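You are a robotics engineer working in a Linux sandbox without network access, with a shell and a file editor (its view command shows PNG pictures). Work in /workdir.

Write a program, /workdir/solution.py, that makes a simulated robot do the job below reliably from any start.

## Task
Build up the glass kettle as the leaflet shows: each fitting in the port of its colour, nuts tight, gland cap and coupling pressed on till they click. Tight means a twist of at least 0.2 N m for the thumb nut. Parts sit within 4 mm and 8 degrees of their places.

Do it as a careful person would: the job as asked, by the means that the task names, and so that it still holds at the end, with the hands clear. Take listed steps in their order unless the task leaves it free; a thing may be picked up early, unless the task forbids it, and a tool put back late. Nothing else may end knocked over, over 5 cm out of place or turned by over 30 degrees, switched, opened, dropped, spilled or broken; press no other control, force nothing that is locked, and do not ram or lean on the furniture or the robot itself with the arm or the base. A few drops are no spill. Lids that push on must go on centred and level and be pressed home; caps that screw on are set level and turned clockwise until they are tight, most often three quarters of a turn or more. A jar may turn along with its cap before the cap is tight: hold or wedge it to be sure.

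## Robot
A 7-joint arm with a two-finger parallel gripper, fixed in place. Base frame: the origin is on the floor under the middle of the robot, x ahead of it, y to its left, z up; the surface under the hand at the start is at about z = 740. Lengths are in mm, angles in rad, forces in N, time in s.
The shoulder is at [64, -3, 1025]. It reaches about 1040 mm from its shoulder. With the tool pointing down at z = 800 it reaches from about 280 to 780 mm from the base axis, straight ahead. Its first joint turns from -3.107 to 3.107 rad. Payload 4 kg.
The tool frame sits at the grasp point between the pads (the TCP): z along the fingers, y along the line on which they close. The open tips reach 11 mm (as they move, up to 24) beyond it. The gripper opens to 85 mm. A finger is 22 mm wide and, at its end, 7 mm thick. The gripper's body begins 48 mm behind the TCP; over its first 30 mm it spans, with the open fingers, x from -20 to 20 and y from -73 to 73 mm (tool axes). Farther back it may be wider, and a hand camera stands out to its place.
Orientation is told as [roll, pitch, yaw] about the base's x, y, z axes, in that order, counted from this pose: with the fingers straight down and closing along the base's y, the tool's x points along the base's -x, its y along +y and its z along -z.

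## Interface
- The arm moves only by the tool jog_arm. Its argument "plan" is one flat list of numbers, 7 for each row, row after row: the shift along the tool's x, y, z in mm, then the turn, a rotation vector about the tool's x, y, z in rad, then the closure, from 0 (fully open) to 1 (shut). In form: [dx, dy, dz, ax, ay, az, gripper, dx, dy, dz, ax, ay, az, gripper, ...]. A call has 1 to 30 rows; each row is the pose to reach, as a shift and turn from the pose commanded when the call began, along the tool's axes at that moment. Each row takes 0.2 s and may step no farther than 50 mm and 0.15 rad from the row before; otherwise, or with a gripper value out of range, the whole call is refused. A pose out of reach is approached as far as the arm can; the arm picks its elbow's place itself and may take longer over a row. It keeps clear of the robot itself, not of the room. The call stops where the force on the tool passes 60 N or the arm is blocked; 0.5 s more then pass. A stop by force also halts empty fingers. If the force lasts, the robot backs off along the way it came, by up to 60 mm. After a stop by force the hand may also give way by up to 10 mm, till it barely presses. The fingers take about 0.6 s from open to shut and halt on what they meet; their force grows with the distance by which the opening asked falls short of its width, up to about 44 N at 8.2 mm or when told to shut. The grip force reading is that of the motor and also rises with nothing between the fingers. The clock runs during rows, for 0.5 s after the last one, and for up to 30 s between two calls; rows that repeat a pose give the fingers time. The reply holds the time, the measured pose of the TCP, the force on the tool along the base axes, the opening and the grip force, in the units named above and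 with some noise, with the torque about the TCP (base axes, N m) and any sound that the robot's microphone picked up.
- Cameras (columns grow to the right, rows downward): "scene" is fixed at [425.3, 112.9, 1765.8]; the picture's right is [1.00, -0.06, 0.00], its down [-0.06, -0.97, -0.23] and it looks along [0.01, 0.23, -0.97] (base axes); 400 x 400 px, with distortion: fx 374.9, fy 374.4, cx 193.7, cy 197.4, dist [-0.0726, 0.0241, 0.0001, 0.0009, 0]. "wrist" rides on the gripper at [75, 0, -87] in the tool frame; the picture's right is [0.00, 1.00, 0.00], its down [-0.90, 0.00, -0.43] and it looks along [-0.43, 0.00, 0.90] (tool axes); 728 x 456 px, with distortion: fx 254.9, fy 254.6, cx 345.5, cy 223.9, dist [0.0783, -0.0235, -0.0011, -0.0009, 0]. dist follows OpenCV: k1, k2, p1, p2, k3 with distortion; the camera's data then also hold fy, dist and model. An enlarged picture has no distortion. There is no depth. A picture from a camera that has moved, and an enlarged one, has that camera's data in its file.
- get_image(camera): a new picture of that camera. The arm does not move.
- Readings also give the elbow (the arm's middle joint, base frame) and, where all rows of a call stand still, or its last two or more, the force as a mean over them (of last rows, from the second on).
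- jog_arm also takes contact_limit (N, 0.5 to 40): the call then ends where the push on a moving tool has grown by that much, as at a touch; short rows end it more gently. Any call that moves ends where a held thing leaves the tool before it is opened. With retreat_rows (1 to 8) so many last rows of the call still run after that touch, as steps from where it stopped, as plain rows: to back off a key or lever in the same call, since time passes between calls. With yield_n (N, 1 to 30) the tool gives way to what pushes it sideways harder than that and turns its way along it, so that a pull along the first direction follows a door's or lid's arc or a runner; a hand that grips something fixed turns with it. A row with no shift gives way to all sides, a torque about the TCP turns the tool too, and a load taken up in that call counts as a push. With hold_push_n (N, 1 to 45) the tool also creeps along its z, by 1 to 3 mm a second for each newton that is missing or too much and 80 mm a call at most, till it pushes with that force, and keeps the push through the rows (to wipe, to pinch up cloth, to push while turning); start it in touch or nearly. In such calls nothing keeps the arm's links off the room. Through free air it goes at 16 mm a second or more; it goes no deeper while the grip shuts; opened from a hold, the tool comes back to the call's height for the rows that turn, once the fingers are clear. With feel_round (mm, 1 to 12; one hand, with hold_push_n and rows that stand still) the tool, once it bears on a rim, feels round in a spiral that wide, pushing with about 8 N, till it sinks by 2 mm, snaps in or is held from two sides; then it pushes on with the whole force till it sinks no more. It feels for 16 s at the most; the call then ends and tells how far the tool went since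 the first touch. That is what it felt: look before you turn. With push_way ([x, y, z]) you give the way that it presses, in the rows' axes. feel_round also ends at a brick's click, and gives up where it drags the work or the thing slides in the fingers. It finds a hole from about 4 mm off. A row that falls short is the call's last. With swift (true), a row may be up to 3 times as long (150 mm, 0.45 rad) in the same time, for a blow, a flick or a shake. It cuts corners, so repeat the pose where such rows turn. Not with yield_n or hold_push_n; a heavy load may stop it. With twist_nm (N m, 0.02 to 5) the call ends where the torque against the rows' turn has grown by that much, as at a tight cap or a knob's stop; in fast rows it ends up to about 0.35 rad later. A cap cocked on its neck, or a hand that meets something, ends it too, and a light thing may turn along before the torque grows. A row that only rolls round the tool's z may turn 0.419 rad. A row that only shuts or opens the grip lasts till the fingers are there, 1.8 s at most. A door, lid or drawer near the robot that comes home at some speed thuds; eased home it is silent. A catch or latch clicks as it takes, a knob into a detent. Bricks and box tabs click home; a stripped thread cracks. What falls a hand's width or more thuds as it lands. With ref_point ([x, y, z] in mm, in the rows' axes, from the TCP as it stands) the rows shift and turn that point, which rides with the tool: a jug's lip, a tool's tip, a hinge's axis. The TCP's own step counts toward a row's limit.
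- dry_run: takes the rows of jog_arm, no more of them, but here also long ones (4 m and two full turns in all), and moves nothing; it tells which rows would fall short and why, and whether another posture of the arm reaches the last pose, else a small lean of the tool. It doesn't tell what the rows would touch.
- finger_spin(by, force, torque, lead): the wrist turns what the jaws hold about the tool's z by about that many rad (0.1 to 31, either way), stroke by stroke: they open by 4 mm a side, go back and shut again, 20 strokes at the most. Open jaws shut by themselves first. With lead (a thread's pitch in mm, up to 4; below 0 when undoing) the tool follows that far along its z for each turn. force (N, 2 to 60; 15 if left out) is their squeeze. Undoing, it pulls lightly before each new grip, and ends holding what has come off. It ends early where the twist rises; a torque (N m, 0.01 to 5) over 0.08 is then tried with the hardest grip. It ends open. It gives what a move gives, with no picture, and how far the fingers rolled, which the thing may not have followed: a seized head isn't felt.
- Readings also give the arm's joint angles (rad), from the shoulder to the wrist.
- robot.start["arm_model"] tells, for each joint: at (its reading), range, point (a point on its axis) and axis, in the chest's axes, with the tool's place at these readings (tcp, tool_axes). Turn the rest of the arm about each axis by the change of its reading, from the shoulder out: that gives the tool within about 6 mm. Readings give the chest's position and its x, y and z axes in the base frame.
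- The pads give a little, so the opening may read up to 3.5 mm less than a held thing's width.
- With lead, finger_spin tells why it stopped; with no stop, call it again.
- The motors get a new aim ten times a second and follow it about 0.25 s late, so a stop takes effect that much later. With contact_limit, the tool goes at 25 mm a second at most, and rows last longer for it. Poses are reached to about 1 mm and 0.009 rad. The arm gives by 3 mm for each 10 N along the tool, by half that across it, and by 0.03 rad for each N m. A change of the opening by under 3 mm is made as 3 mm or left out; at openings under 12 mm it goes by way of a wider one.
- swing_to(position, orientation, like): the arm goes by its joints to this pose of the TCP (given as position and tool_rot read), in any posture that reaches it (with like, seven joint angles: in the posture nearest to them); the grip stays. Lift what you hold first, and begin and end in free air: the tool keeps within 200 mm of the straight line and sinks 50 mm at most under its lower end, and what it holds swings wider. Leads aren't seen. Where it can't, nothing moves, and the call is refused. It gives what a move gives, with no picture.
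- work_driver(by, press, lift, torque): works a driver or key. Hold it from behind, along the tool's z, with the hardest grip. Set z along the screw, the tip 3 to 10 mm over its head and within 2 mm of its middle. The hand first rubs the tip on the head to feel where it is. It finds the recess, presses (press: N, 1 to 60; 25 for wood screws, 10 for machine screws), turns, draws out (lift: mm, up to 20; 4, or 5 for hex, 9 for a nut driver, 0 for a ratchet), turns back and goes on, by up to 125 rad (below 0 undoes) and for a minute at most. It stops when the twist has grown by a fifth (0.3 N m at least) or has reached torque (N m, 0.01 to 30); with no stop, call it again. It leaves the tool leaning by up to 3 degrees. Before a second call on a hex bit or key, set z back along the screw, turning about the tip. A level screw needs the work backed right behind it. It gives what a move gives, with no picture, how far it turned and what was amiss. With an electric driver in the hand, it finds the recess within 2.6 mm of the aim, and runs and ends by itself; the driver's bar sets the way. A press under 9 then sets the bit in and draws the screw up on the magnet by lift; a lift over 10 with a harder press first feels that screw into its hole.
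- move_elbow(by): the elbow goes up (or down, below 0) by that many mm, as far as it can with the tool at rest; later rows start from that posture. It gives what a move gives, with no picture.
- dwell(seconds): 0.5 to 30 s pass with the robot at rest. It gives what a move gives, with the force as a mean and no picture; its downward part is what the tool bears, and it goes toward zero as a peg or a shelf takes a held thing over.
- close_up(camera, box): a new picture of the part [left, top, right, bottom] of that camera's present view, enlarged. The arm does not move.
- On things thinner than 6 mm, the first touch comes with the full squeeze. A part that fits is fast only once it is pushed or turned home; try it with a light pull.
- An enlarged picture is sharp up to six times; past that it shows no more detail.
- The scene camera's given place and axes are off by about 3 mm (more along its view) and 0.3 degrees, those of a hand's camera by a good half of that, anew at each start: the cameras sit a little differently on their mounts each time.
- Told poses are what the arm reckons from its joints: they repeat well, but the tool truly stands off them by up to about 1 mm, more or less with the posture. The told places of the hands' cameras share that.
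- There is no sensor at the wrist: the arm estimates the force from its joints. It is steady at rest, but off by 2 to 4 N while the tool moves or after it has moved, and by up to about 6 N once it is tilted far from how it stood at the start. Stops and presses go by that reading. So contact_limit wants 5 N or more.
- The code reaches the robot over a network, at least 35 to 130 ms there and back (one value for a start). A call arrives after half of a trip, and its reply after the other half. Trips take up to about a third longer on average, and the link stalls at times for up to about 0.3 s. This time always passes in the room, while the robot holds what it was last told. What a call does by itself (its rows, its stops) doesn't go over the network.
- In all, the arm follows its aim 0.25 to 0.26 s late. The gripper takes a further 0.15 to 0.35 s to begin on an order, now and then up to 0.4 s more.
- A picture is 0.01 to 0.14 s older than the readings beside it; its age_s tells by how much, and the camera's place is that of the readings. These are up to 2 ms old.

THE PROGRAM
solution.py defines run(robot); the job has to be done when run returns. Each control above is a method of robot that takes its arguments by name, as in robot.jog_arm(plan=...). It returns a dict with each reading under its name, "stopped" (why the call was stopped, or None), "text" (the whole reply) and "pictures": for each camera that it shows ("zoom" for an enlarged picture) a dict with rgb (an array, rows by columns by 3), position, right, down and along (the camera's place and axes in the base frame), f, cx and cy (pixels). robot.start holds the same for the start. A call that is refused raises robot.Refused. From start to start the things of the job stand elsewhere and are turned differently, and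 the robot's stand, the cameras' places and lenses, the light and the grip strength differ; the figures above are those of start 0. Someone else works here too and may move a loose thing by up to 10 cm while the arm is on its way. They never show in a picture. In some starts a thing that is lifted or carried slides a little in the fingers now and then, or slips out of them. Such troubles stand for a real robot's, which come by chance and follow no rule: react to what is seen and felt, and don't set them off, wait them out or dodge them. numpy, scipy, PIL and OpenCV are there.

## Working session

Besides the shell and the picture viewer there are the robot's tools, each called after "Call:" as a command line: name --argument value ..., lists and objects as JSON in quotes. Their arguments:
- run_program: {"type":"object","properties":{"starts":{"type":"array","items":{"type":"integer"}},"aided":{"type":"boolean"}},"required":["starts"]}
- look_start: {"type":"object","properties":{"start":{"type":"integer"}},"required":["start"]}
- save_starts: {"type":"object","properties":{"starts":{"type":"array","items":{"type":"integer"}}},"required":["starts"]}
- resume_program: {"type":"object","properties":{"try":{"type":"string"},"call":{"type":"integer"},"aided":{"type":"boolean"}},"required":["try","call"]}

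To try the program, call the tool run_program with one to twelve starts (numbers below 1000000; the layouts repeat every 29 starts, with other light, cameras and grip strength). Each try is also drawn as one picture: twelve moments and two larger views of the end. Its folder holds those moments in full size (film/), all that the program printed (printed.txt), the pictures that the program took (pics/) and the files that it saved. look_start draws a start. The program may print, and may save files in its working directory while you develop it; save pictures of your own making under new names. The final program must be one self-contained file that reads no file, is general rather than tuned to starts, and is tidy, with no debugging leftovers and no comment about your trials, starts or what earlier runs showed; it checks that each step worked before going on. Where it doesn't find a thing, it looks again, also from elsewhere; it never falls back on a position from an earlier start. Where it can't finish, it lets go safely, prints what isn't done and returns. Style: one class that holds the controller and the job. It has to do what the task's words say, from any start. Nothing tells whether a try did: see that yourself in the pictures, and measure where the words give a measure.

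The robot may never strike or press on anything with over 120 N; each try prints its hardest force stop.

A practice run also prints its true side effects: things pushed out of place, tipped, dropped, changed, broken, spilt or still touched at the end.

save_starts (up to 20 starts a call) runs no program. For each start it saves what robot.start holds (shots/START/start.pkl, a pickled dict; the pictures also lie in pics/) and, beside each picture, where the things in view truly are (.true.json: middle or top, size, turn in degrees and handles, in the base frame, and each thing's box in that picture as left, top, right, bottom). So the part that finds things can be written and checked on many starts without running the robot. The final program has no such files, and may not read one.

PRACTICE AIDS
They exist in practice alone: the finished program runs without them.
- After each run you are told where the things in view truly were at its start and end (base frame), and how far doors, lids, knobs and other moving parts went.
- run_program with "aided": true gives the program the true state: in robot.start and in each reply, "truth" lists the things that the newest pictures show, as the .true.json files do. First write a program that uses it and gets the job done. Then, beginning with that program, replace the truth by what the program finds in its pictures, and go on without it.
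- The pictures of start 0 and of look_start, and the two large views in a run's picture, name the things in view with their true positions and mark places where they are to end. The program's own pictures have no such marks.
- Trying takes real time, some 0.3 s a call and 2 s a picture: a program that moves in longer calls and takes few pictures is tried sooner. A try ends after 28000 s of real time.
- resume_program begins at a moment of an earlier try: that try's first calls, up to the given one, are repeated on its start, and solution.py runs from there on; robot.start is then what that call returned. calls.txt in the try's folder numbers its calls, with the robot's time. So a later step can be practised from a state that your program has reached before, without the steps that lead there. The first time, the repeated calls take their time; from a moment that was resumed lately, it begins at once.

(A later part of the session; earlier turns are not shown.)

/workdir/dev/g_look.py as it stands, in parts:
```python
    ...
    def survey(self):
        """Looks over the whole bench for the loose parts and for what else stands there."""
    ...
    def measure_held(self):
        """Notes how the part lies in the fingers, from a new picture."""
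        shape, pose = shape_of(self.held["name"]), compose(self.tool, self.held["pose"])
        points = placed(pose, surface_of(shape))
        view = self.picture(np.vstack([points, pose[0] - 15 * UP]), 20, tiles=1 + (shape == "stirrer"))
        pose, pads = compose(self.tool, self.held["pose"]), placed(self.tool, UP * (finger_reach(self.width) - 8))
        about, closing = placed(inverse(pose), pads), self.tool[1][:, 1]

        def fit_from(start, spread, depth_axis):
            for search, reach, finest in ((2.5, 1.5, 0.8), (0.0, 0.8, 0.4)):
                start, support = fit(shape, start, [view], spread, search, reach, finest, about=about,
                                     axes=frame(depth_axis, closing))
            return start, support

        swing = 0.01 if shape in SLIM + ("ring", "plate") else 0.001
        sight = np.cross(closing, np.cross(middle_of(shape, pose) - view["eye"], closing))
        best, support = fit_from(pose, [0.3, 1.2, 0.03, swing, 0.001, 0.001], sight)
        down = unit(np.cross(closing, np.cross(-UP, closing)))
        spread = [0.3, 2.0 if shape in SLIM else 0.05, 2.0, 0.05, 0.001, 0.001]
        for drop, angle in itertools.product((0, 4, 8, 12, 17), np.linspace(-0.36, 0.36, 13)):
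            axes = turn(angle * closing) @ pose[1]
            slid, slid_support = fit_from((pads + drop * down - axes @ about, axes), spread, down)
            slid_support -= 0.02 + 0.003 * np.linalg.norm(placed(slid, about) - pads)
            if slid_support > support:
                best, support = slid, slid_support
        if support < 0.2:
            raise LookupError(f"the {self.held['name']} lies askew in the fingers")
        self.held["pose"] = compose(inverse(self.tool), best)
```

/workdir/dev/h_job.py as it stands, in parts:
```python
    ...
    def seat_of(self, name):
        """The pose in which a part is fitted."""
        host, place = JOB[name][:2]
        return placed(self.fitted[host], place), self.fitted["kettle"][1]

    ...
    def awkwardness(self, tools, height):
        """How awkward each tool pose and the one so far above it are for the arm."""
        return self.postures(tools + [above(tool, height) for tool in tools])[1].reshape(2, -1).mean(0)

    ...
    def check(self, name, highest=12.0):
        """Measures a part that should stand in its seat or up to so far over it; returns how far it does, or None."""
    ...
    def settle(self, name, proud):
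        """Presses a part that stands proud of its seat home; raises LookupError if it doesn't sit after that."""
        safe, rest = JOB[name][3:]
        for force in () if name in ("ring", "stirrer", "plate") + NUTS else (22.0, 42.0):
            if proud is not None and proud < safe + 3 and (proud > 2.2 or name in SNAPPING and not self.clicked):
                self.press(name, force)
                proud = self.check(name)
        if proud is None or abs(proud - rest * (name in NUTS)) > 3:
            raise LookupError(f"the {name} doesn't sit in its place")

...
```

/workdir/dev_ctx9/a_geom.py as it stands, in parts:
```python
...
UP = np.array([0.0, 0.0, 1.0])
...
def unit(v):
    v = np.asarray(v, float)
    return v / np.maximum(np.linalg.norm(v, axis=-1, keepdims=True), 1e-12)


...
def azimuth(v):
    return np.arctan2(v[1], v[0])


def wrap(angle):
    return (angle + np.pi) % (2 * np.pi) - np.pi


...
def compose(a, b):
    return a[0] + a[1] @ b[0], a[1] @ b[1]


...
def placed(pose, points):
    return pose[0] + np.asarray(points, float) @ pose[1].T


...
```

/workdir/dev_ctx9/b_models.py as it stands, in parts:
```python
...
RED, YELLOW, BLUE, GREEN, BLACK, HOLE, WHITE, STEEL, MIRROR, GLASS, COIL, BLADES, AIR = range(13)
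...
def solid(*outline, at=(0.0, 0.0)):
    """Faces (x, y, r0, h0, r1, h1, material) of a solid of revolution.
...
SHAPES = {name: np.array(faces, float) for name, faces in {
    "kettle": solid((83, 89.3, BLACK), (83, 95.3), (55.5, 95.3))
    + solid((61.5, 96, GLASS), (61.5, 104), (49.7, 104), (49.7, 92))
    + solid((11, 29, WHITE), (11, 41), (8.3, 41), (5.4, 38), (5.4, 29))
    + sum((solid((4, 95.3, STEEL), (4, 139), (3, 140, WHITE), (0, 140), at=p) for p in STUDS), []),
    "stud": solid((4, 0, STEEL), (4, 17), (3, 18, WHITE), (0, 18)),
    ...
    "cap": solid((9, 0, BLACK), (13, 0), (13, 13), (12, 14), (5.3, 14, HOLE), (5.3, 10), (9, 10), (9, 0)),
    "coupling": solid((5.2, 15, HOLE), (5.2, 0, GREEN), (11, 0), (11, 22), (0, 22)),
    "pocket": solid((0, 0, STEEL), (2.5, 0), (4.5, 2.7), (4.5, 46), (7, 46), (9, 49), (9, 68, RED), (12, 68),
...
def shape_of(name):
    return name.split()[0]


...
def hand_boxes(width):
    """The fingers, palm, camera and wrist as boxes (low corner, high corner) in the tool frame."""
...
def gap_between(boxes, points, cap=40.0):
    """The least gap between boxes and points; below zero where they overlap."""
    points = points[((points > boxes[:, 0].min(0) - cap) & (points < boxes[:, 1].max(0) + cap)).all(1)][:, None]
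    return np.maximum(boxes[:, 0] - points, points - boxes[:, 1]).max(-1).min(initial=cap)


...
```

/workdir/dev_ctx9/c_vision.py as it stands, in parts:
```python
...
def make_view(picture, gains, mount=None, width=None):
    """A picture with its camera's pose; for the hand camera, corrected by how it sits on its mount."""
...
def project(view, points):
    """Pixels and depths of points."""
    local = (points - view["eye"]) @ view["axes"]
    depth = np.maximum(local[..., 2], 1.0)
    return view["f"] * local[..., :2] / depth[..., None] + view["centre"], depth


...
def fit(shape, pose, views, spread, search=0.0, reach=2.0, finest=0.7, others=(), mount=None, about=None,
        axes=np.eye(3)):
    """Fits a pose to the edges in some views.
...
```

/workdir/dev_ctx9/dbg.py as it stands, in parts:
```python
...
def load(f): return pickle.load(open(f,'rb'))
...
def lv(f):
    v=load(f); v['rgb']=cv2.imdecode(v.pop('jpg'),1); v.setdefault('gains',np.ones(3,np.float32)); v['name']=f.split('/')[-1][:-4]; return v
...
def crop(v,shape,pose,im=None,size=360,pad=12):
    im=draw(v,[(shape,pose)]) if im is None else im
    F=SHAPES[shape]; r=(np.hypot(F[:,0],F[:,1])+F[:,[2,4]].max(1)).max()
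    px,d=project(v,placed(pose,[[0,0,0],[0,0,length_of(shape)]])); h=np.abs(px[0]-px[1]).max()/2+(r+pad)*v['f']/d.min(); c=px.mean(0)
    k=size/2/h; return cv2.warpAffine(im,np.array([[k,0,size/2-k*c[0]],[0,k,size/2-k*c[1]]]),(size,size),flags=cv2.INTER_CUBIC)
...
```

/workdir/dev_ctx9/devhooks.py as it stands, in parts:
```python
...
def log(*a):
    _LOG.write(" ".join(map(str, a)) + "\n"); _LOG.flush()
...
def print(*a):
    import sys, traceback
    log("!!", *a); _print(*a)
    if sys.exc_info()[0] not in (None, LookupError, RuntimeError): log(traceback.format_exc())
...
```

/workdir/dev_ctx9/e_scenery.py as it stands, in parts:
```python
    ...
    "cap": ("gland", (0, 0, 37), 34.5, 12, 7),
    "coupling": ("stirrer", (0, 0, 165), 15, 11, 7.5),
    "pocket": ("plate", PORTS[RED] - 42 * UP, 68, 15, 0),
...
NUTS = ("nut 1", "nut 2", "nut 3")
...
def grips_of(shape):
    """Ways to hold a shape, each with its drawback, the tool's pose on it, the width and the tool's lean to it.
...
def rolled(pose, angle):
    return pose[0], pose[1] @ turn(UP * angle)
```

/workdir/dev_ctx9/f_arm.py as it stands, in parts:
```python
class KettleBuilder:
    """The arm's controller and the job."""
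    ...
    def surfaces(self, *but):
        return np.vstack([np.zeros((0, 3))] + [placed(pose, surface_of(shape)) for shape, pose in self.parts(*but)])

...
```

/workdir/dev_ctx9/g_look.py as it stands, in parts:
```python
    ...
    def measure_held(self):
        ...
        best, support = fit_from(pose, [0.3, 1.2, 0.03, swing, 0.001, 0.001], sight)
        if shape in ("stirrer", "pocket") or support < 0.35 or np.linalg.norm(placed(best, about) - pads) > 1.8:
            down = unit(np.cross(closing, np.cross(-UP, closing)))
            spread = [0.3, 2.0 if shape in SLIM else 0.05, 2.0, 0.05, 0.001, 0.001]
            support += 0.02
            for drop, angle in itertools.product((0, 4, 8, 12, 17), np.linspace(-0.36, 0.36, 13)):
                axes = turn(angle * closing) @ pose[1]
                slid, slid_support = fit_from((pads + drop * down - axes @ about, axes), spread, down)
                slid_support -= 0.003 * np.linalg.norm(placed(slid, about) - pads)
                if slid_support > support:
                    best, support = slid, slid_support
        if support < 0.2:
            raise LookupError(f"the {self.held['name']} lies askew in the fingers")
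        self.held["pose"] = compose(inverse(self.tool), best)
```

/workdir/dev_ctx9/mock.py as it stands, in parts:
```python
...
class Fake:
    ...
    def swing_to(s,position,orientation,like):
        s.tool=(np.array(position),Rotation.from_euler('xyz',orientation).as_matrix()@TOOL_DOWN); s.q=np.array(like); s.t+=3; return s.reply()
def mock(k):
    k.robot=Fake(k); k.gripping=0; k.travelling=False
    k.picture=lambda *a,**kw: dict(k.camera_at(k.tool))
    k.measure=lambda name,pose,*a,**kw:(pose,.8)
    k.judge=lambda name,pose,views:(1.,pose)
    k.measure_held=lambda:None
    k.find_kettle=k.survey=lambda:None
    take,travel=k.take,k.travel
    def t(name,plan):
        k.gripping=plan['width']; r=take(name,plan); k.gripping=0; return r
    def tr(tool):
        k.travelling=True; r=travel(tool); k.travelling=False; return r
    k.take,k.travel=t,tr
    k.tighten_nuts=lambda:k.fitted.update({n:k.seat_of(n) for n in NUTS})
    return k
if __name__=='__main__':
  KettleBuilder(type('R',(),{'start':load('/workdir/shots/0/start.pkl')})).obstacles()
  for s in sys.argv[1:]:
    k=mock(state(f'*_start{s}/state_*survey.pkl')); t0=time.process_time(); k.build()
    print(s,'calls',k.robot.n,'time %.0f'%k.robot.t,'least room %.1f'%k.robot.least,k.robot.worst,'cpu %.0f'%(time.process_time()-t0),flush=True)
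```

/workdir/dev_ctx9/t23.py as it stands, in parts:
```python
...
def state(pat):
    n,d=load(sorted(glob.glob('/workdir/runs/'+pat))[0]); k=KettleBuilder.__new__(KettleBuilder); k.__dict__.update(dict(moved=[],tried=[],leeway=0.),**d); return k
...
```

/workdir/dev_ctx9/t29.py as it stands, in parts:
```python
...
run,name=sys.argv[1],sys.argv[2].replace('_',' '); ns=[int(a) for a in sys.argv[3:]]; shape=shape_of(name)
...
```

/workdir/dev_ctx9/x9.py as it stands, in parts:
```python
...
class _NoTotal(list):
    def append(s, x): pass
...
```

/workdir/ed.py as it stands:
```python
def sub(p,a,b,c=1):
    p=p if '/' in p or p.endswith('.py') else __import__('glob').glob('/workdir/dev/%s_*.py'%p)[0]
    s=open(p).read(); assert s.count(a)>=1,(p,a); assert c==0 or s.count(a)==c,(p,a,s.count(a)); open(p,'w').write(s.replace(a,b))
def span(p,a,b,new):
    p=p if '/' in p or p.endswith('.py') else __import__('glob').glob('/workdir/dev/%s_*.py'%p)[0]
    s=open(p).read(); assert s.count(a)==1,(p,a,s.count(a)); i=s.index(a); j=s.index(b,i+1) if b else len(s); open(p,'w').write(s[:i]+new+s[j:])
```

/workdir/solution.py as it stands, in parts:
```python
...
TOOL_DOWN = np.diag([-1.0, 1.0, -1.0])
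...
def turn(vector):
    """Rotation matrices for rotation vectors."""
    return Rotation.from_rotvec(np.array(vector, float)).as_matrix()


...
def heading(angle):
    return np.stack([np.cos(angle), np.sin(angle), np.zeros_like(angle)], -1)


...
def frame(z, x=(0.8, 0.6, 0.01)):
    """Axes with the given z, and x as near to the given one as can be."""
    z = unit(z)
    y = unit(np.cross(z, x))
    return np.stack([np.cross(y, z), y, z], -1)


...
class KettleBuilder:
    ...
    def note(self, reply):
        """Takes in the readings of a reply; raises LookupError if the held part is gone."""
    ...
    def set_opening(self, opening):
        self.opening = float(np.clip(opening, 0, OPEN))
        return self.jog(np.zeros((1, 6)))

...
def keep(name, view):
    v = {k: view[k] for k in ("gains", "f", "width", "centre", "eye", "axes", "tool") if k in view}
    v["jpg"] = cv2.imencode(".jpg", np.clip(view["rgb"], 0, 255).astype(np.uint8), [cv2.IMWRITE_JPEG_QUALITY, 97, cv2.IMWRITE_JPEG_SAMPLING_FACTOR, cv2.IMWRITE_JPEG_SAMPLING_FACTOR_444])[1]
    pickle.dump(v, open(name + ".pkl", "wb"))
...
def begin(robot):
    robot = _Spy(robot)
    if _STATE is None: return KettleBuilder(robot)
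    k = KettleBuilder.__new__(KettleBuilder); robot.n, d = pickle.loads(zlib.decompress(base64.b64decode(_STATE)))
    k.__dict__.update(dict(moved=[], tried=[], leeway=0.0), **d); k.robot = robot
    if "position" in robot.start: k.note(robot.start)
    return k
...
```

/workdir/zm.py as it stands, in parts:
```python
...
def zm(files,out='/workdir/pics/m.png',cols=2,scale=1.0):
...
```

```bash
cd /workdir && cat > /tmp/cmp.py <<'E'
import re,numpy as np,sys
for f in ('/tmp/h1.txt','/tmp/h2.txt'):
  for l in open(f):
    v=[np.array(x.split(),float) for x in re.findall(r'\[(.*?)\]',l)]
    if len(v)==4 and (np.linalg.norm(v[0]-v[2])>0.7 or np.linalg.norm(v[1]-v[3])>1.5): print(re.sub(' +',' ',l.strip()))
E
python3 /tmp/cmp.py
```

```text
100 581 cap old [-0.47 0.06 -0.3 ] [-0. -0.02 0. ] 0.66 | new [-0.1 0.1 -0.5] [-0. -2.7 0. ] 0.67 t3
100 616 coupling old [-0.69 -0.8 -0.48] [ 0.01 -0.01 -0. ] 0.40 | new [ 0.2 -0.3 6.5] [ 0. -28.9 0. ] 0.60 t3
100 705 thermometer old [-0.11 0.31 -0.02] [-0. -1.25 0.02] 0.71 | new [-1.3 0.2 1.8] [-0. -0.6 0. ] 0.75 t4
100 779 stopper old [ 0.62 -0.25 0.43] [ 0. -0.03 0. ] 0.66 | new [ 0. -0.2 1.3] [-0. -0.4 -0. ] 0.71 t3
100 813 condenser old [-0.72 -0.23 -0.34] [ 0.09 -0.09 0. ] 0.40 | new [-4.9 0.3 3.9] [-0.1 -6. -0. ] 0.48 t4
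101 290 nut old [0.06 0.08 0.05] [-0. 0.01 -0. ] 0.74 | new [-0.1 0.1 0. ] [0. 2. 0.] 0.76 t3
101 591 gland old [0.64 0.28 0.43] [ 0.06 0.03 -0. ] 0.48 | new [0. 0.2 1.2] [ 0.1 0.8 -0. ] 0.51 t4
101 623 cap old [0.13 0.2 0.11] [ 0. -0.01 -0. ] 0.75 | new [-0. 0.2 0.6] [ 0. -2.4 0. ] 0.85 t3
101 656 coupling old [-0.39 -0.46 -0.28] [ 0.01 -0. -0. ] 0.53 | new [ 0. 1.2 -0.3] [-0. -7.6 -0. ] 0.57 t3
101 881 nozzle old [0.35 0.3 0.26] [-0.01 -0.01 -0. ] 0.54 | new [-0. 0.3 0.9] [-0. -0.1 -0. ] 0.59 t4
102 628 coupling old [ 0.09 -0.71 0.07] [ 0. -0.01 -0. ] 0.47 | new [ 0. -0.6 1. ] [ 0. -8.9 0. ] 0.57 t2
102 716 thermometer old [0.35 0.2 0.12] [-0.02 -1.24 0.06] 0.49 | new [-0.7 0.1 1.6] [-0. -0.7 0.1] 0.54 t4
102 749 funnel old [0.94 0.11 0.26] [ 0.15 0.59 -0.16] 0.59 | new [0. 0.1 2.9] [ 0.2 1.7 -0.2] 0.64 t9
102 782 stopper old [ 0.02 -0.07 0.03] [ 0.01 -0.02 -0. ] 0.51 | new [ 0.1 -0.1 0.3] [-0. -3.2 0. ] 0.60 t3
102 816 condenser old [-0.27 0.23 -0.13] [ 0.17 -0.24 0. ] 0.44 | new [-0.8 0.4 0.6] [ 0.2 -0. 0. ] 0.49 t5
102 848 nozzle old [0.65 0.38 0.49] [ 0.03 -0.03 0. ] 0.60 | new [0. 0.4 1.4] [0. 0.2 0. ] 0.64 t4
104 598 cap old [-0.02 0.3 0.01] [ 0.01 -0.02 0. ] 0.74 | new [-0.1 0.3 0.3] [ 0. -2.4 0. ] 0.84 t3
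104 629 coupling old [ 0.04 -0.67 0.02] [ 0.01 -0. 0. ] 0.50 | new [ 0. -0.5 0.8] [ 0. -6.1 0. ] 0.59 t3
104 710 thermometer old [-0.01 0.49 0.01] [-0.02 -2.11 0.05] 0.65 | new [-1. 0.4 1.2] [-0. -2.9 0.1] 0.69 t4
t98 161 stirrer old [ 0.18 -0.03 1.07] [ 0. -2.46 -0.01] 0.63 | new [-0.1 0. 2.2] [ 0. -1.9 -0. ] 0.64 t4
t99 255 nut old [-0.5 -0.44 -0.32] [-0. 0.02 -0. ] 0.83 | new [-0. -0.4 -0.9] [0. 1.7 0. ] 0.86 t3
t99 584 cap old [ 0.22 -0.21 0.17] [-0. -0.02 -0. ] 0.76 | new [-0.1 -0.3 0.8] [-0. -2.3 0. ] 0.86 t3
t99 722 thermometer old [-0.19 0.34 -0.04] [-0. -1.55 0.01] 0.62 | new [-1.8 0.3 2.9] [-0. 0.7 0. ] 0.70 t4
t99 826 condenser old [-0.47 -0.32 -0.21] [ 0.11 0.04 -0. ] 0.43 | new [-1.5 -0.2 1. ] [ 0.2 0.5 -0. ] 0.50 t4
145 587 cap old [0.03 0.73 0.05] [-0. -0.01 -0. ] 0.71 | new [-0.1 0.8 0.5] [-0. -2.8 -0. ] 0.85 t3
145 619 coupling old [-0.62 -0.94 -0.45] [ 0.02 -0. 0. ] 0.50 | new [ 0.1 -0.7 -0.1] [ 0. -10.7 0. ] 0.55 t3
145 701 thermometer old [-0.13 1. -0.03] [-0.01 -1.04 0.04] 0.57 | new [-1. 1. 1.5] [-0. 0.3 0. ] 0.61 t4
145 779 funnel old [0.08 0.28 0.07] [-0.1 0.29 0. ] 0.70 | new [-0.3 0.3 0.7] [-0.1 0.4 -0. ] 0.74 t6
145 818 funnel old [-0.37 0.15 -0.21] [-0.04 0.06 -0. ] 0.59 | new [-1.1 0.2 1. ] [-0.1 0.3 -0. ] 0.64 t6
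146 576 cap old [-0.14 0.9 -0.08] [-0.01 -0.02 0. ] 0.75 | new [-0.1 0.9 0.1] [-0. -2.6 -0. ] 0.85 t3
146 609 coupling old [-0.48 -0.04 -0.34] [-0. -0. 0.] 0.45 | new [ 0. 0.2 -0.1] [ 0. -7.1 0. ] 0.55 t2
147 123 ring old [-0.37 -1.27 -0.26] [ 0.01 -4.6 0.03] 0.43 | new [-0.4 -1.2 5.7] [0.3 1.6 0.5] 0.77 t4
147 141 ring old [0.14 0.97 0.05] [-0.27 -0.85 -0.08] 0.53 | new [ 0.2 0. -1.8] [-0.1 0.3 -0. ] 0.57 t4
147 210 stirrer old [ 1.55 -0.25 0.78] [ 0. -8. -0.] 0.51 | new [ 0.3 -0.3 0.7] [ 0. -6.5 -0. ] 0.54 t4
147 720 cap old [0.1 0.48 0.09] [-0. -0.02 -0. ] 0.75 | new [-0.1 0.4 0.6] [-0. -2.7 -0. ] 0.87 t4
147 754 coupling old [0.11 0.06 0.08] [ 0.01 -0.01 -0. ] 0.53 | new [0. 0. 0.] [ 0. -8.3 0. ] 0.63 t2
147 900 funnel old [-0.2 -0.31 -0. ] [-0. -0.55 0.02] 0.58 | new [-0.1 -0.3 1.1] [-0. 0.4 0. ] 0.60 t6
149 698 coupling old [ 0.23 -0.4 0.16] [-0.01 -0. 0. ] 0.45 | new [ 0. -0.4 0.5] [ 0. -7.6 0. ] 0.54 t3
149 786 thermometer old [ 0.34 -0.21 0.13] [ 0. -0.64 -0.01] 0.56 | new [-1.3 0. 2.9] [ 0. 1.1 -0. ] 0.71 t4
150 590 cap old [-0.3 -0.12 -0.19] [ 0.01 -0.01 -0. ] 0.77 | new [-0.1 -0.1 -0.2] [ 0. -2.4 0. ] 0.82 t4
150 662 pocket old [ 0.76 -0.25 0.25] [ 0.01 -0.46 -0.03] 0.43 | new [-3.4 0.7 2.3] [ -0. -13.6 -0. ] 0.49 t4
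150 737 funnel old [0.27 0.42 0.04] [ 0. -3.76 0.01] 0.47 | new [-0.8 0.5 -0.5] [ 0. -6.2 -0. ] 0.58 t7
150 800 condenser old [-0.32 0.79 -0.11] [-0.06 -0.01 0.02] 0.47 | new [-1.1 0.6 0.8] [-0.1 0.4 0. ] 0.51 t5
152 666 coupling old [ 0.1 -0.43 0.07] [-0. 0. 0.] 0.47 | new [ 0. -0.3 1.9] [ 0. -6.7 0. ] 0.55 t3
152 759 thermometer old [-0.29 -0.13 -0.07] [ 0. -1.52 -0.01] 0.68 | new [-1.4 -0.1 1.8] [ 0. -0.5 -0. ] 0.72 t3
```

```bash
cd /workdir && python3 - <<'E'
from ed import *
sub('g','''        down = unit(np.cross(closing, np.cross(-UP, closing)))
''','''        doubtful = shape in ("stirrer", "pocket") or support < 0.35 or np.linalg.norm(placed(best, about) - pads) > 1.8
        support += 0.02 if doubtful else 0.25
        down, seen = unit(np.cross(closing, np.cross(-UP, closing))), support > 0.22
''')
sub('g','''            slid_support -= 0.02 + 0.003 *''','''            slid_support -= 0.003 *''')
sub('g','''        down, seen = unit(np.cross(closing, np.cross(-UP, closing))), support > 0.22
''','''        down = unit(np.cross(closing, np.cross(-UP, closing)))
''')
E
cat > /tmp/v.py <<'E'
exec(open('/workdir/dev/dbg.py').read())
ims=[]
for run,n,sh in (('032_start145',619,'coupling'),('032_start147',754,'coupling'),('032_start145',587,'cap'),('032_start147',693,'gland')):
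    shape,pose,_=load(f'runs/{run}/fit{n}_{sh}.pkl'); v=lv(f'runs/{run}/v{n}.pkl'); ims.append(crop(v,shape,pose,size=420,pad=4))
zm(ims,cols=4)
E
python3 /tmp/v.py
```

```text
(no output)
```

View /workdir/pics/m.png

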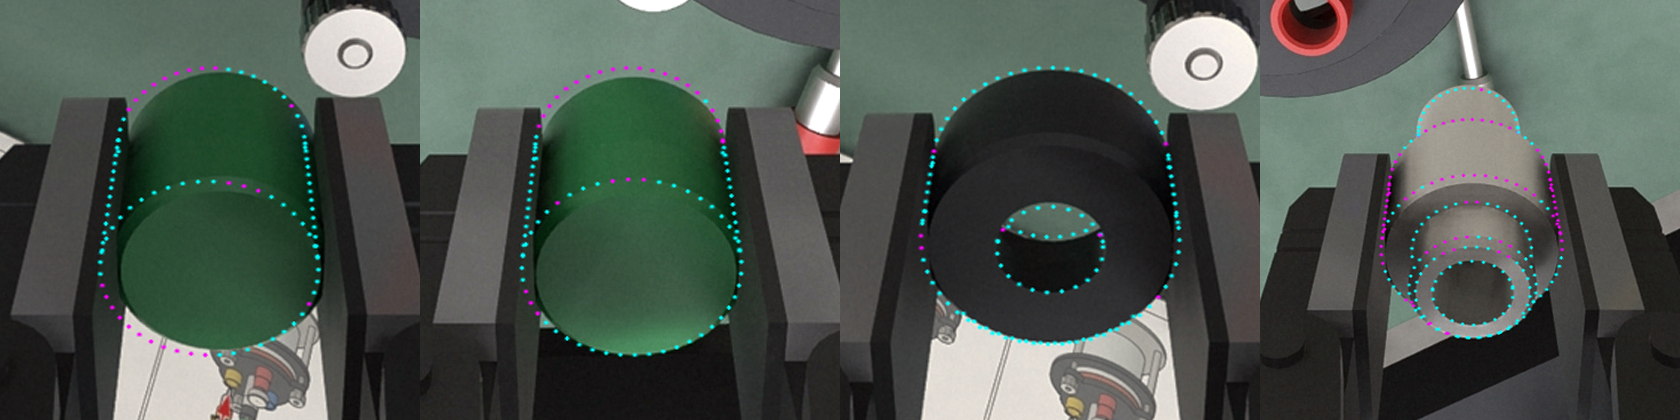

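```bash
cd /workdir && cat > dev/t33.py <<'E'
# compare model variants by mean support over all logged fits
exec(open('/workdir/dev/dbg.py').read())
import re
def data(shape,limit=14):
    out=[]
    for f in sorted(glob.glob(f'/workdir/runs/03[02]_*/fit*_{shape}.pkl')):
        sh,pose,ns=load(f); run=f.rsplit('/',1)[0]; log=open(run+'/log.txt').read(); n=ns[-1]
        kind='held' if f'HELD {n} ' in log else 'free'
        if len(ns)<=3 and all(ns): out.append((kind,pose,[f'{run}/v{m:03d}.pkl' for m in ns]))
    pick=lambda k:[(a,b,[lv(x) for x in c]) for a,b,c in [o for o in out if o[0]==k][::2][:limit]]
    return pick('held')[:7]+pick('free')[:9]
def score(shape,outline,D):
    SHAPES[shape]=np.array(outline,float)
    for fn in globals().values():
        if hasattr(fn,'cache_clear'): fn.cache_clear()
    r={'held':[],'free':[]}
    for kind,pose,vs in D:
        for reach,finest in ((1.5,.8),(.8,.4)): pose,s=fit(shape,pose,vs,[1,1,.5,.001,.001,.001],0,reach,finest)
        r[kind].append(s)
    return ' '.join('%s %.3f'%(k,np.mean(v)) for k,v in r.items())
E
cat > /tmp/v.py <<'E'
exec(open('/workdir/dev/t33.py').read())
D=data('coupling')
for r,a,b,h in ((11,.01,.01,22),(11,1,1,22),(11,1,.01,22),(11,.6,1,22),(11,1,1.5,22),(11,.6,1.2,22),(10.7,.6,1,22),(11,1,1,21.5)):
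    print('coupling',r,a,b,h,score('coupling',solid((5.2,15,HOLE),(5.2,0,GREEN),(r-a,0),(r,a),(r,h-b),(r-b,h),(0,h)),D))
D=data('cap')
for r,a,b,hole in ((13,.01,1,5.3),(13,1,1,5.3),(13,.6,1,5.3),(13,.01,1.5,5.3),(13,.6,1.5,5.3),(13,.01,1,5.6)):
    print('cap',r,a,b,hole,score('cap',solid((9,0,BLACK),(r-a,0),(r,a),(r,14-b),(r-b,14),(hole,14,HOLE),(hole,10),(9,10),(9,0)),D))
D=data('gland')
for r,a,b,n,t in ((13,.01,.01,8.6,37),(13,1,1,8.6,37),(13,.01,1,8.6,37),(13,1,1,9,37),(13,1,1,8.6,36),(13,1,1,8.6,38),(12.5,1,1,8.6,37),(13,1,1.5,8.6,37),(13,1,1,8.2,37)):
    print('gland',r,a,b,n,t,score('gland',solid((5.4,0,WHITE),(7.5,0),(9,2),(9,21),(r-a,21),(r,21+a),(r,t-b),(r-b,t),(n,t),(n,45),(n-.9,46),(5.4,46,HOLE),(5.4,0)),D))
E
OMP_NUM_THREADS=1 python3 /tmp/v.py
```

```text
coupling 11 0.01 0.01 22 held 0.481 free 0.769
coupling 11 1 1 22 held 0.539 free 0.884
coupling 11 1 0.01 22 held 0.494 free 0.861
coupling 11 0.6 1 22 held 0.542 free 0.875
coupling 11 1 1.5 22 held 0.542 free 0.804
coupling 11 0.6 1.2 22 held 0.537 free 0.861
coupling 10.7 0.6 1 22 held 0.534 free 0.618
coupling 11 1 1 21.5 held 0.540 free 0.873
cap 13 0.01 1 5.3 held 0.757 free 0.508
cap 13 1 1 5.3 held 0.752 free 0.490
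cap 13 0.6 1 5.3 held 0.772 free 0.509
cap 13 0.01 1.5 5.3 held 0.774 free 0.504
cap 13 0.6 1.5 5.3 held 0.772 free 0.499
cap 13 0.01 1 5.6 held 0.775 free 0.489
gland 13 0.01 0.01 8.6 37 held 0.441 free 0.535
gland 13 1 1 8.6 37 held 0.462 free 0.462
gland 13 0.01 1 8.6 37 held 0.454 free 0.477
gland 13 1 1 9 37 held 0.425 free 0.447
gland 13 1 1 8.6 36 held 0.434 free 0.406
gland 13 1 1 8.6 38 held 0.486 free 0.484
gland 12.5 1 1 8.6 37 held 0.466 free 0.305
gland 13 1 1.5 8.6 37 held 0.452 free 0.433
gland 13 1 1 8.2 37 held 0.463 free 0.442
```

```bash
cd /workdir && python3 - <<'E'
from ed import *
sub('b','''(5.2, 0, GREEN), (11, 0), (11, 22), (0, 22)),''','''(5.2, 0, GREEN), (10, 0), (11, 1), (11, 21), (10, 22), (0, 22)),''')
E
cat > dev/t34.py <<'E'
# offline check(): replays every logged CHECK with its views
exec(open('/workdir/dev/dbg.py').read())
src=''.join(open(f).read() for f in sorted(glob.glob('/workdir/dev/[a-h]_*.py'))); exec(src)
import re
for f in sorted(glob.glob(f'/workdir/runs/{sys.argv[1]}/log.txt')):
    run=f[:-8]; L=[l for l in open(f) if not l.startswith('  #')]; out=[]
    sts=sorted((int(x.split('state_')[1].split('_')[0]),x) for x in glob.glob(run+'/state_*.pkl'))
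    for i,l in enumerate(L):
        m=re.match(r'CHECK (\w+( \d)?) (\S+)',l)
        if m and m[1]!='stirrer':
            n=int([x for x in L[:i] if x.startswith('MEASURE')][-1].split()[1]); name=m[1]
            k=KettleBuilder.__new__(KettleBuilder); k.__dict__.update(load([x for a,x in sts if a>=n][0] if any(a>=n for a,x in sts) else sts[-1][1])[1])
            views=[lv(f'{run}/v{v:03d}.pkl') for v in load(f'{run}/fit{n:03d}_{shape_of(name)}.pkl')[2]]
            k.look_down_on=lambda *a:views; k.held=None; M=k.measure; S=[]
            def me(*a,**kw):
                r=M(*a,**kw); S.append(r[1]); return r
            k.measure=me; r=k.check(name)
            out.append('%s %s>%s(%.2f)'%(name[:4],m[3],r and round(r,1),max(S[:4])))
    print(run[-3:],' '.join(out),flush=True)
E
(OMP_NUM_THREADS=1 python3 dev/t34.py '032_*' > /tmp/c.txt 2>&1 &) ; OMP_NUM_THREADS=1 python3 dev/t29.py 032_start151 plate 247 254 259 266; OMP_NUM_THREADS=1 python3 dev/mock.py 148 149 151; cat /tmp/c.txt
```

```text
  judged 0.84 [514. 338. 902.] 0
  judged 0.18 [528. 343. 843.] 20
  judged 0.13 [519. 344. 880.] 10
032_start151 kettle [515. 338. 740.] (array([514., 338., 902.]), np.float64(0.04576712222110165)) 21.499181985855103
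{'cost': np.float64(0.9838811729355491), 'opening': 48.8, 'release': 48.8}
Trying again: the nut 1 doesn't sit in its place.
Trying again: the nut 1 doesn't sit in its place.
Trying again: the nut 1 doesn't sit in its place.
Trying again: the nut 1 doesn't sit in its place.
Trying again: the nut 1 doesn't sit in its place.
Trying again: the nut 1 doesn't sit in its place.
Trying again: the nut 1 doesn't sit in its place.
Trying again: the nut 1 doesn't sit in its place.
Stopped: the nut 1 can't be fitted. Not fitted: nut 1, nut 2, nut 3, gland, cap, coupling, pocket, thermometer, funnel, stopper, condenser, nozzle.
   unreachable [ 599.804  353.853 1095.998] [ 0.58  1.04  0.    0.08 -0.    2.02  0.  ] rise plate
148 calls 289 time 416 least room -19.8 ('stirrer', array([489., 429., 848.])) cpu 235
Trying again: the nut 1 doesn't sit in its place.
Trying again: the nut 1 doesn't sit in its place.
Trying again: the nut 1 doesn't sit in its place.
Trying again: the nut 1 doesn't sit in its place.
Trying again: the nut 1 doesn't sit in its place.
Trying again: the nut 1 doesn't sit in its place.
Trying again: the nut 1 doesn't sit in its place.
Trying again: the nut 1 doesn't sit in its place.
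Stopped: the nut 1 can't be fitted. Not fitted: nut 1, nut 2, nut 3, gland, cap, coupling, pocket, thermometer, funnel, stopper, condenser, nozzle.
   limit [ 0.58  1.07  0.    0.   -0.    2.07  0.  ] rise plate
   unreachable [ 601.711  352.908 1095.999] [ 0.58  1.07  0.    0.   -0.    2.07  0.  ] rise plate
149 calls 262 time 372 least room 9.3 (None, array([616., 419., 834.])) cpu 97
Still running in the background as job /tmp/bash_jobs.1000/2f67920b1302 (pid 21655).
```

```bash
cd /workdir && kill -- -$(cat /tmp/bash_jobs.1000/2f67920b1302/pid); python3 - <<'E'
from ed import *
sub('h','''if proud is None or abs(proud - rest * (name in NUTS)) > 3:''','''if proud is None or not -3 < proud < 3 + rest * (name in NUTS):''')
sub('dev/mock.py','''    k.take,k.travel=t,tr
''','''    k.take,k.travel=t,tr
    hem=k.hemmed_in_by
    def h(name):
        t0=time.process_time(); r=hem(name)
        if r: print('   hemmed by',name,r,'cpu %.0f'%(time.process_time()-t0))
        return r
    k.hemmed_in_by=h
    la=k.lay_aside
    def l(name):
        r=la(name); print('   lay aside',name,r); return r
    k.lay_aside=l
''')
E
cat /tmp/c.txt; (OMP_NUM_THREADS=1 timeout 560 python3 dev/mock.py 149 151 > /tmp/m1.txt 2>&1 &); OMP_NUM_THREADS=1 timeout 560 python3 dev/mock.py 148 150; sleep 5; cat /tmp/m1.txt
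```

```text
145 ring -0.07>-0.1(0.96) plat 0.31>0.3(0.61) nut  0.43>7.9(0.86) nut  -0.18>7.3(0.87) nut  0.25>7.7(0.85) nut  0.33>0.3(0.93) nut  -0.64>-0.6(0.90) nut  -0.35>-0.3(0.89) glan -1.03>-1.0(0.75) cap 1.0>1.0(0.58) coup -0.29>0.5(0.83) pock -1.45>-1.4(0.66) ther -0.06>-0.1(0.92) funn -5.96>-0.4(0.64) funn -4.33>0.8(0.60) funn -0.15>0.0(0.61) stop 3.39>3.4(0.92) stop 0.24>0.2(0.92) cond -1.07>-1.0(0.52) nozz 0.75>0.7(0.74)
146 ring 0.11>0.1(0.95) plat 0.33>0.3(0.59) nut  -0.64>6.9(0.92) nut  0.28>7.8(0.87) nut  -0.19>7.3(0.87) nut  -0.76>-0.8(0.90) nut  -0.92>-0.9(0.90) nut  -0.82>-0.8(0.90) glan -0.9>-0.9(0.72) cap 1.05>1.0(0.68) coup -0.58>0.4(0.81) pock -0.6>-0.6(0.70) ther -0.49>-0.5(0.85) funn 1.15>1.2(0.60) stop 0.17>0.2(0.92) cond -0.6>-0.6(0.54) nozz 0.05>0.0(0.73)
147 ring -0.11>-0.1(0.96) plat -0.37>-0.4(0.61) nut  0.39>7.9(0.87) nut  -0.44>7.1(0.87) nut  -0.2>7.3(0.87) nut  -0.08>-0.1(0.91) nut  -0.61>-0.6(0.90) nut  -2.16>-2.2(0.90) glan -0.84>-0.8(0.73) cap 0.12>0.1(0.58) coup 0.49>1.5(0.92) pock -0.72>-0.7(0.64) ther 0.19>0.2(0.88) funn 0.12>0.1(0.62) stop 0.78>0.8(0.93) cond -0.48>-0.5(0.53) nozz 0.43>0.4(0.77)
148 ring -0.25>-0.2(0.96) plat -0.51>-0.5(0.61) nut  0.12>7.6(0.90)
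149 ring 0.11>0.1(0.95) plat -0.6>-0.6(0.59) nut  -1.02>6.5(0.84) nut  -0.65>6.9(0.86) nut  0.14>7.6(0.84) nut  -0.58>-0.6(0.91) nut  -0.75>-0.7(0.88) nut  0.08>0.1(0.91) glan -0.24>-0.2(0.65) cap 0.56>0.6(0.67) coup 1.05>2.1(0.92) pock -0.87>-0.9(0.68) ther 0.07>0.1(0.87) funn -0.31>-0.2(0.61) stop 0.73>0.7(0.92) cond -0.59>-0.6(0.49) nozz 0.45>0.4(0.54)
150 ring -0.29>-0.3(0.96) plat 0.31>0.3(0.60) nut  -0.79>6.7(0.89) nut  -0.01>7.5(0.87) nut  -0.11>7.4(0.89) nut  -1.06>-1.0(0.93) nut  -0.12>-0.1(0.93) nut  -0.76>-0.8(0.91) glan -0.73>-0.7(0.74) cap 0.59>0.6(0.61) coup -0.05>0.9(0.92) pock -1.82>-1.8(0.69) ther -0.18>-0.2(0.92) funn -0.28>-0.3(0.63) stop -0.43>-0.4(0.93) cond -1.63>-1.7(0.63) nozz 0.19>0.2(0.83)
151 ring -0.1>-0.1(0.96)
152 ring 0.33>0.3(0.87) plat 0.71>0.7(0.58) nut  -1.61>5.9(0.75) nut  1.91>9.4(0.75) nut  -1.67>5.8(0.83) nut  0.7>0.7(0.81) nut  -0.84>-0.9(0.78) nut  0.31>0.3(0.82) glan 0.55>0.5(0.70) cap 0.9>0.9(0.60) coup 2.5>2.0(0.75) coup 1.57>1.9(0.93) pock -1.45>-1.3(0.63) ther -1.02>-0.4(0.74) funn 1.23>1.2(0.56) stop 2.03>2.1(0.81) cond -0.47>-0.4(0.45) nozz 0.23>0.3(0.56)
   lay aside pocket True
   hemmed by ring ['nut 2'] cpu 14
   lay aside nut 2 False
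   hemmed by stirrer ['nut 2'] cpu 10
   lay aside nut 2 False
   hemmed by plate ['nut 2'] cpu 10
   lay aside nut 2 False
   hemmed by nut 1 ['nut 2'] cpu 10
   lay aside nut 2 False
   lay aside nut 2 False
   lay aside nut 2 False
   lay aside nut 2 False
   lay aside nut 2 False
   lay aside nut 2 False
Trying again: there is no way to take the nut 2.
Trying again: 'rgb'.
Trying again: 'rgb'.
Trying again: 'rgb'.
Trying again: 'rgb'.
Trying again: 'rgb'.
Trying again: 'rgb'.
Trying again: 'rgb'.
Stopped: the nut 2 can't be fitted. Not fitted: nut 2, nut 3, gland, cap, coupling, pocket, thermometer, funnel, stopper, condenser, nozzle.
   unreachable [ 630.45   349.781 1140.83 ] [ 0.48  0.98  0.    0.09 -0.17  1.93  0.23] rise nut 1
148 calls 191 time 296 least room -19.8 ('stirrer', array([489., 429., 848.])) cpu 237
The kettle is built up.
150 calls 377 time 568 least room 0.6 ('funnel', array([ 448.,  351., 1030.])) cpu 32
   hemmed by ring ['stirrer', 'condenser', 'cap'] cpu 23
   lay aside stirrer False
   lay aside condenser False
   lay aside cap False
   lay aside condenser True
The kettle is built up.
   unreachable [ 541.093  338.287 1165.972] [ 0.61  0.79  0.    0.37 -0.    1.98  0.  ] rise nozzle
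149 calls 408 time 621 least room -2.3 ('condenser', array([670., 282., 854.])) cpu 100
```

```bash
cd /workdir && python3 - <<'E'
from ed import *
sub('e','"coupling": ("stirrer", (0, 0, 165)','"coupling": ("stirrer", (0, 0, 166)')
E
cat > /tmp/v.py <<'E'
exec(open('/workdir/dev/t23.py').read().split("if __name__")[0])
k=state('*_start148/state_*survey.pkl'); name='nut 2'; pose=k.loose[name]
for n in ('ring','stirrer','plate'): k.loose.pop(n); k.fitted[n]=k.seat_of(n)
pts=k.surfaces(name); out=azimuth(pose[0]-k.fitted['kettle'][0]); print('out az',np.degrees(out))
for lean in (0,15,30):
  g=[g for g in grips_of('nut') if abs(np.degrees(g['lean'])-lean)<1]
  for gg in [g[0],g[-1]] if lean else g[:1]:
    for r in np.arange(0,360,30):
        t=compose(rolled(pose,np.radians(r)),gg['tool']); B=hand_boxes(gg['width']); loc=(pts-t[0])@t[1]; sc=(k.scenery-t[0])@t[1]
        aw=k.awkwardness([t],60)[0]
        if np.isfinite(aw): print(lean,'cam az %4.0f'%np.degrees(wrap(azimuth(t[1][:,0])-out)),'leanaz %4.0f'%np.degrees(wrap(azimuth(-t[1][:,2])-out)),'aw %.1f'%aw,'fing %.0f'%gap_between(B[:8],loc),'body',[int(gap_between(B[i:i+1],loc)) for i in range(8,14)],'scen %.0f'%gap_between(B,sc))
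E
python3 /tmp/v.py; python3 - <<'E'
import cv2
im=cv2.imread('/workdir/runs/032_start148/film.png'); print(im.shape)
E
ls runs/032_start148/film
```

```text
out az 48.46213123834909
0 cam az  -12 leanaz  -40 aw 0.0 fing 19 body [18, 8, -10, 40, 40, 40] scen 23
0 cam az   18 leanaz  -40 aw 0.0 fing 15 body [14, 8, -10, 40, 40, 40] scen 25
0 cam az   48 leanaz  -40 aw 0.0 fing -2 body [-12, -3, 4, 40, 40, 40] scen 31
0 cam az   78 leanaz  -40 aw 0.0 fing -5 body [-18, 8, 18, 32, 40, 40] scen 36
0 cam az  108 leanaz  -40 aw 0.0 fing -5 body [-19, 8, 26, 20, 25, 40] scen 34
0 cam az  138 leanaz  -40 aw 0.0 fing 1 body [-8, -3, 40, 7, 20, 40] scen 37
0 cam az -162 leanaz  -40 aw 0.0 fing 15 body [14, 8, 40, -10, 25, 40] scen 40
0 cam az -132 leanaz  -40 aw 0.0 fing -2 body [-12, -3, 37, 10, 25, 40] scen 31
0 cam az -102 leanaz  -40 aw 0.0 fing -5 body [-18, 8, 25, 24, 25, 40] scen 36
0 cam az  -72 leanaz  -40 aw 0.0 fing -5 body [-19, 8, 16, 34, 40, 40] scen 34
0 cam az  -42 leanaz  -40 aw 0.0 fing 1 body [-8, -3, 6, 40, 40, 40] scen 25
15 cam az   78 leanaz   78 aw 0.1 fing -3 body [-19, 8, 19, 38, 40, 40] scen 30
15 cam az  108 leanaz  108 aw 0.0 fing -8 body [-19, 8, 19, 20, 27, 40] scen 40
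15 cam az  138 leanaz  138 aw 0.0 fing -8 body [-19, -3, 26, -7, 5, 40] scen 40
15 cam az -162 leanaz -162 aw 0.0 fing -0 body [-7, -16, 40, -13, -10, 40] scen 40
15 cam az -132 leanaz -132 aw 0.0 fing -9 body [-19, -5, 25, -2, 6, 40] scen 40
15 cam az -102 leanaz -102 aw 0.2 fing -6 body [-19, 8, 19, 25, 32, 40] scen 39
15 cam az -102 leanaz   78 aw 0.1 fing -3 body [-15, 8, 32, 25, 39, 40] scen 30
15 cam az  -72 leanaz  108 aw 0.0 fing -8 body [-18, 8, 14, 25, 32, 40] scen 40
15 cam az  -42 leanaz  138 aw 0.0 fing -8 body [-19, -3, 2, 35, 35, 40] scen 40
15 cam az  -12 leanaz  168 aw 0.0 fing 3 body [-8, -12, -12, 40, 40, 40] scen 40
15 cam az   18 leanaz -162 aw 0.0 fing -1 body [-7, -12, -12, 40, 40, 40] scen 40
15 cam az   48 leanaz -132 aw 0.0 fing -9 body [-17, -5, 4, 32, 37, 40] scen 40
15 cam az   78 leanaz -102 aw 0.2 fing -6 body [-19, 8, 18, 25, 31, 40] scen 39
30 cam az   78 leanaz   78 aw 0.3 fing -1 body [-11, 27, 19, 40, 40, 40] scen 21
30 cam az  108 leanaz  108 aw 0.1 fing -10 body [-19, 9, 17, 22, 24, 40] scen 40
30 cam az  138 leanaz  138 aw 0.2 fing -13 body [-19, -14, 7, -13, -5, 40] scen 40
30 cam az -162 leanaz -162 aw 0.1 fing -10 body [-19, -15, 10, -10, -13, 40] scen 40
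30 cam az -132 leanaz -132 aw 0.1 fing -13 body [-19, -6, 6, -3, 0, 40] scen 40
30 cam az -102 leanaz -102 aw 0.9 fing -6 body [-19, 8, 18, 20, 30, 40] scen 39
30 cam az -102 leanaz   78 aw 0.3 fing -1 body [-11, 27, 37, 25, 40, 40] scen 24
30 cam az  -72 leanaz  108 aw 0.1 fing -10 body [-19, 9, 16, 23, 28, 40] scen 40
30 cam az  -42 leanaz  138 aw 0.2 fing -13 body [-19, -11, -11, 14, 29, 40] scen 40
30 cam az   18 leanaz -162 aw 0.1 fing -10 body [-19, -12, -11, 20, 22, 40] scen 40
30 cam az   48 leanaz -132 aw 0.1 fing -13 body [-19, -6, -10, 14, 29, 40] scen 40
30 cam az   78 leanaz -102 aw 0.9 fing -6 body [-18, 8, 22, 24, 36, 40] scen 39
(1000, 1280, 3)
00_0s.png
01_23s.png
02_59s.png
03_76s.png
04_133s.png
05_157s.png
06_199s.png
07_239s.png
08_311s.png
09_365s.png
10_556s.png
11_659s.png
```

```bash
cd /workdir && cp solution.py /tmp/keep_solution.py && cat dev/xlib.py | head -20; cat > dev/x10.py <<'E'

def run(robot):
    k = begin(robot)
    cam = robot.start["pictures"]["scene"]; eye = np.array(cam["position"], float)
    at = np.array([520.0, 200.0, 1250.0]); sight = unit(eye - at); z = unit(np.cross(sight, np.cross(heading(azimuth(at)), sight)))
    for i, roll in enumerate((np.pi / 2, -np.pi / 2, 0.0, np.pi)):
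        axes = frame(z, sight) @ turn(UP * roll); tool = (at + 100 * z, axes); k.opening = 47
        try:
            k.note(k.robot.swing_to(position=tool[0].tolist(), orientation=Rotation.from_matrix(axes @ TOOL_DOWN).as_euler("xyz").tolist()))
        except robot.Refused:
            continue
        k.set_opening(47)
        v = make_view(cam, np.ones(3)); c = project(v, at)[0]
        p = k.robot.close_up(camera="scene", box=[int(c[0] - 110), int(c[1] - 110), int(c[0] + 110), int(c[1] + 110)])["pictures"]["zoom"]
        v = make_view(p, np.ones(3)); v["tool"] = k.tool; v["width"] = k.width; keep("h%d" % i, v)
E
python3 build.py dev/x10.py; sed -n 1,60p dev/c_vision.py
```

```text
# ---------------------------------------------------------------- pictures

#                     red  yellow  blue  green  black  hole  white
TYPICAL = np.array([(200, 62, 60), (235, 190, 60), (55, 90, 175), (55, 135, 75), (55, 55, 56), (15, 15, 15),
                    (200, 200, 198)] + 6 * [(100, 120, 108)], float)
OPPONENT = np.array([(1 / 3, 1 / 3, 1 / 3), (1.5, -1.5, 0), (0, -1.5, 1.5)])
MAT_TINT = np.array([-0.19, 0.0, -0.11])
RED_MAP, YELLOW_MAP, BLUE_MAP, GREEN_MAP, DARK_MAP, LIGHT_MAP, MAT_MAP, BLUE_MAT_MAP, EDGE_MAP = range(9)


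def balance_of(pictures):
    """Gains that bring the green mat in these pictures to a standard colour and brightness."""
    logs = np.vstack([np.log(cv2.blur(p["rgb"].astype(np.float32), (5, 5))[::3, ::3] + 1).reshape(-1, 3)
                      for p in pictures])
    tint = logs[:, [0, 2]] - logs[:, [1]]
    greenish = (tint[:, 0] < -0.06) & (tint[:, 1] < 0.03) & (tint.sum(1) < -0.14) & (tint.sum(1) > -0.55)
    if greenish.sum() < 100:
        return np.ones(3)
    centre = np.median(tint[greenish], 0)
    for _ in range(3):
        mat = np.linalg.norm(tint - centre, axis=1) < 0.07
        centre = np.median(tint[mat], 0)
    return np.exp(MAT_TINT - [centre[0], 0, centre[1]]) * 120 / np.exp(np.median(logs[mat, 1]))


def make_view(picture, gains, mount=None, width=None):
    """A picture with its camera's pose; for the hand camera, corrected by how it sits on its mount."""
    rgb = picture["rgb"]
    if "dist" in picture:
        lens = np.array([(picture["f"], 0, picture["cx"]), (0, picture["fy"], picture["cy"]), (0, 0, 1)])
        plain = np.array([(picture["f"], 0, picture["cx"]), (0, picture["f"], picture["cy"]), (0, 0, 1)])
        rgb = cv2.undistort(rgb, lens, np.array(picture["dist"], float), None, plain)
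    axes = frame(picture["along"], picture["right"])
    view = {"rgb": rgb, "gains": np.float32(gains), "f": picture["f"], "width": width,
            "centre": np.array([picture["cx"], picture["cy"]]),
            "eye": np.array(picture["position"], float), "axes": axes}
    if mount is not None:
        tool_axes = axes @ camera_axes().T
        view["tool"] = (view["eye"] - tool_axes @ CAMERA_AT, tool_axes)
        remount(view, mount)
    return view


def joined(pictures):
    """One picture out of several enlarged ones that were taken from the same place."""
    scales = pictures[0]["f"] / np.array([[p["f"]] for p in pictures])
    corners = -scales * [(p["cx"], p["cy"]) for p in pictures]
    low, high = corners.min(0), (corners + scales * [p["rgb"].shape[1::-1] for p in pictures]).max(0)
    width, height = np.round(high - low).astype(int)
    rgb = np.zeros((height, width, 3), np.uint8)
    for picture, scale, corner in zip(pictures, scales, corners):
        cv2.warpAffine(picture["rgb"], np.c_[scale * np.eye(2), corner - low], (width, height), rgb,
                       cv2.INTER_LINEAR, cv2.BORDER_TRANSPARENT)
    return {**pictures[0], "rgb": rgb, "cx": -low[0], "cy": -low[1]}


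def reframed(view, rgb, corner=0, scale=1.0):
    """The view with a cut or scaled picture."""
    kept = {key: view[key] for key in view if key not in ("open", "maps", "opponent")}
    return {**kept, "rgb": rgb, "f": scale * view["f"], "centre": scale * (view["centre"] - corner + 0.5) - 0.5}
```

Call:
run_program --starts '[0]' --aided true

```text
start 0: the program ran to its end; ended at 0 s after 4 calls; force stops 0; side effects: none; picture: runs/033_start0/film.png
truly, at the start (base frame, mm): paddle stirrer middle [551.0, 563.0, 755.0], turned 75.0 degrees; seal ring middle [414.0, 166.0, 746.0], turned -135.0 degrees; head plate middle [232.0, 379.0, 762.0], turned 129.0 degrees; stirrer gland middle [234.0, 561.0, 817.0], turned -45.0 degrees; thermometer pocket middle [321.0, 484.0, 749.0], turned 158.0 degrees; stem thermometer middle [352.0, 291.0, 750.0], turned -25.0 degrees; dropping funnel middle [671.0, 237.0, 757.0], turned -165.0 degrees; funnel stopper middle [496.0, 98.0, 779.0], turned -45.0 degrees; coil condenser middle [595.0, 101.0, 803.0], turned -172.0 degrees; vacuum nozzle middle [581.0, 183.0, 788.0], turned -45.0 degrees; gland cap middle [376.0, 631.0, 747.0], turned -59.0 degrees; stirrer coupling middle [561.0, 363.0, 751.0], turned -20.0 degrees; thumb nut middle [538.0, 275.0, 748.0], turned 6.0 degrees; thumb nut middle [621.0, 389.0, 748.0], turned -8.0 degrees; thumb nut middle [404.0, 545.0, 748.0], turned 23.0 degrees; glass kettle middle [444.0, 409.0, 810.0], turned -45.0 degrees
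truly, at the end (base frame, mm): paddle stirrer middle [551.0, 563.0, 755.0], turned 75.0 degrees; seal ring middle [414.0, 166.0, 746.0], turned -135.0 degrees; head plate middle [232.0, 379.0, 762.0], turned 129.0 degrees; stirrer gland middle [234.0, 561.0, 817.0], turned -45.0 degrees; thermometer pocket middle [321.0, 484.0, 749.0], turned 158.0 degrees; stem thermometer middle [352.0, 291.0, 750.0], turned -25.0 degrees; dropping funnel middle [671.0, 237.0, 757.0], turned -165.0 degrees; funnel stopper middle [496.0, 98.0, 779.0], turned -45.0 degrees; coil condenser middle [595.0, 101.0, 803.0], turned -172.0 degrees; vacuum nozzle middle [581.0, 183.0, 788.0], turned -45.0 degrees; gland cap middle [376.0, 631.0, 747.0], turned -59.0 degrees; stirrer coupling middle [561.0, 363.0, 751.0], turned -20.0 degrees; thumb nut middle [538.0, 275.0, 748.0], turned 6.0 degrees; thumb nut middle [621.0, 389.0, 748.0], turned -8.0 degrees; thumb nut middle [404.0, 545.0, 748.0], turned 23.0 degrees; glass kettle middle [444.0, 409.0, 810.0], turned -45.0 degrees
```

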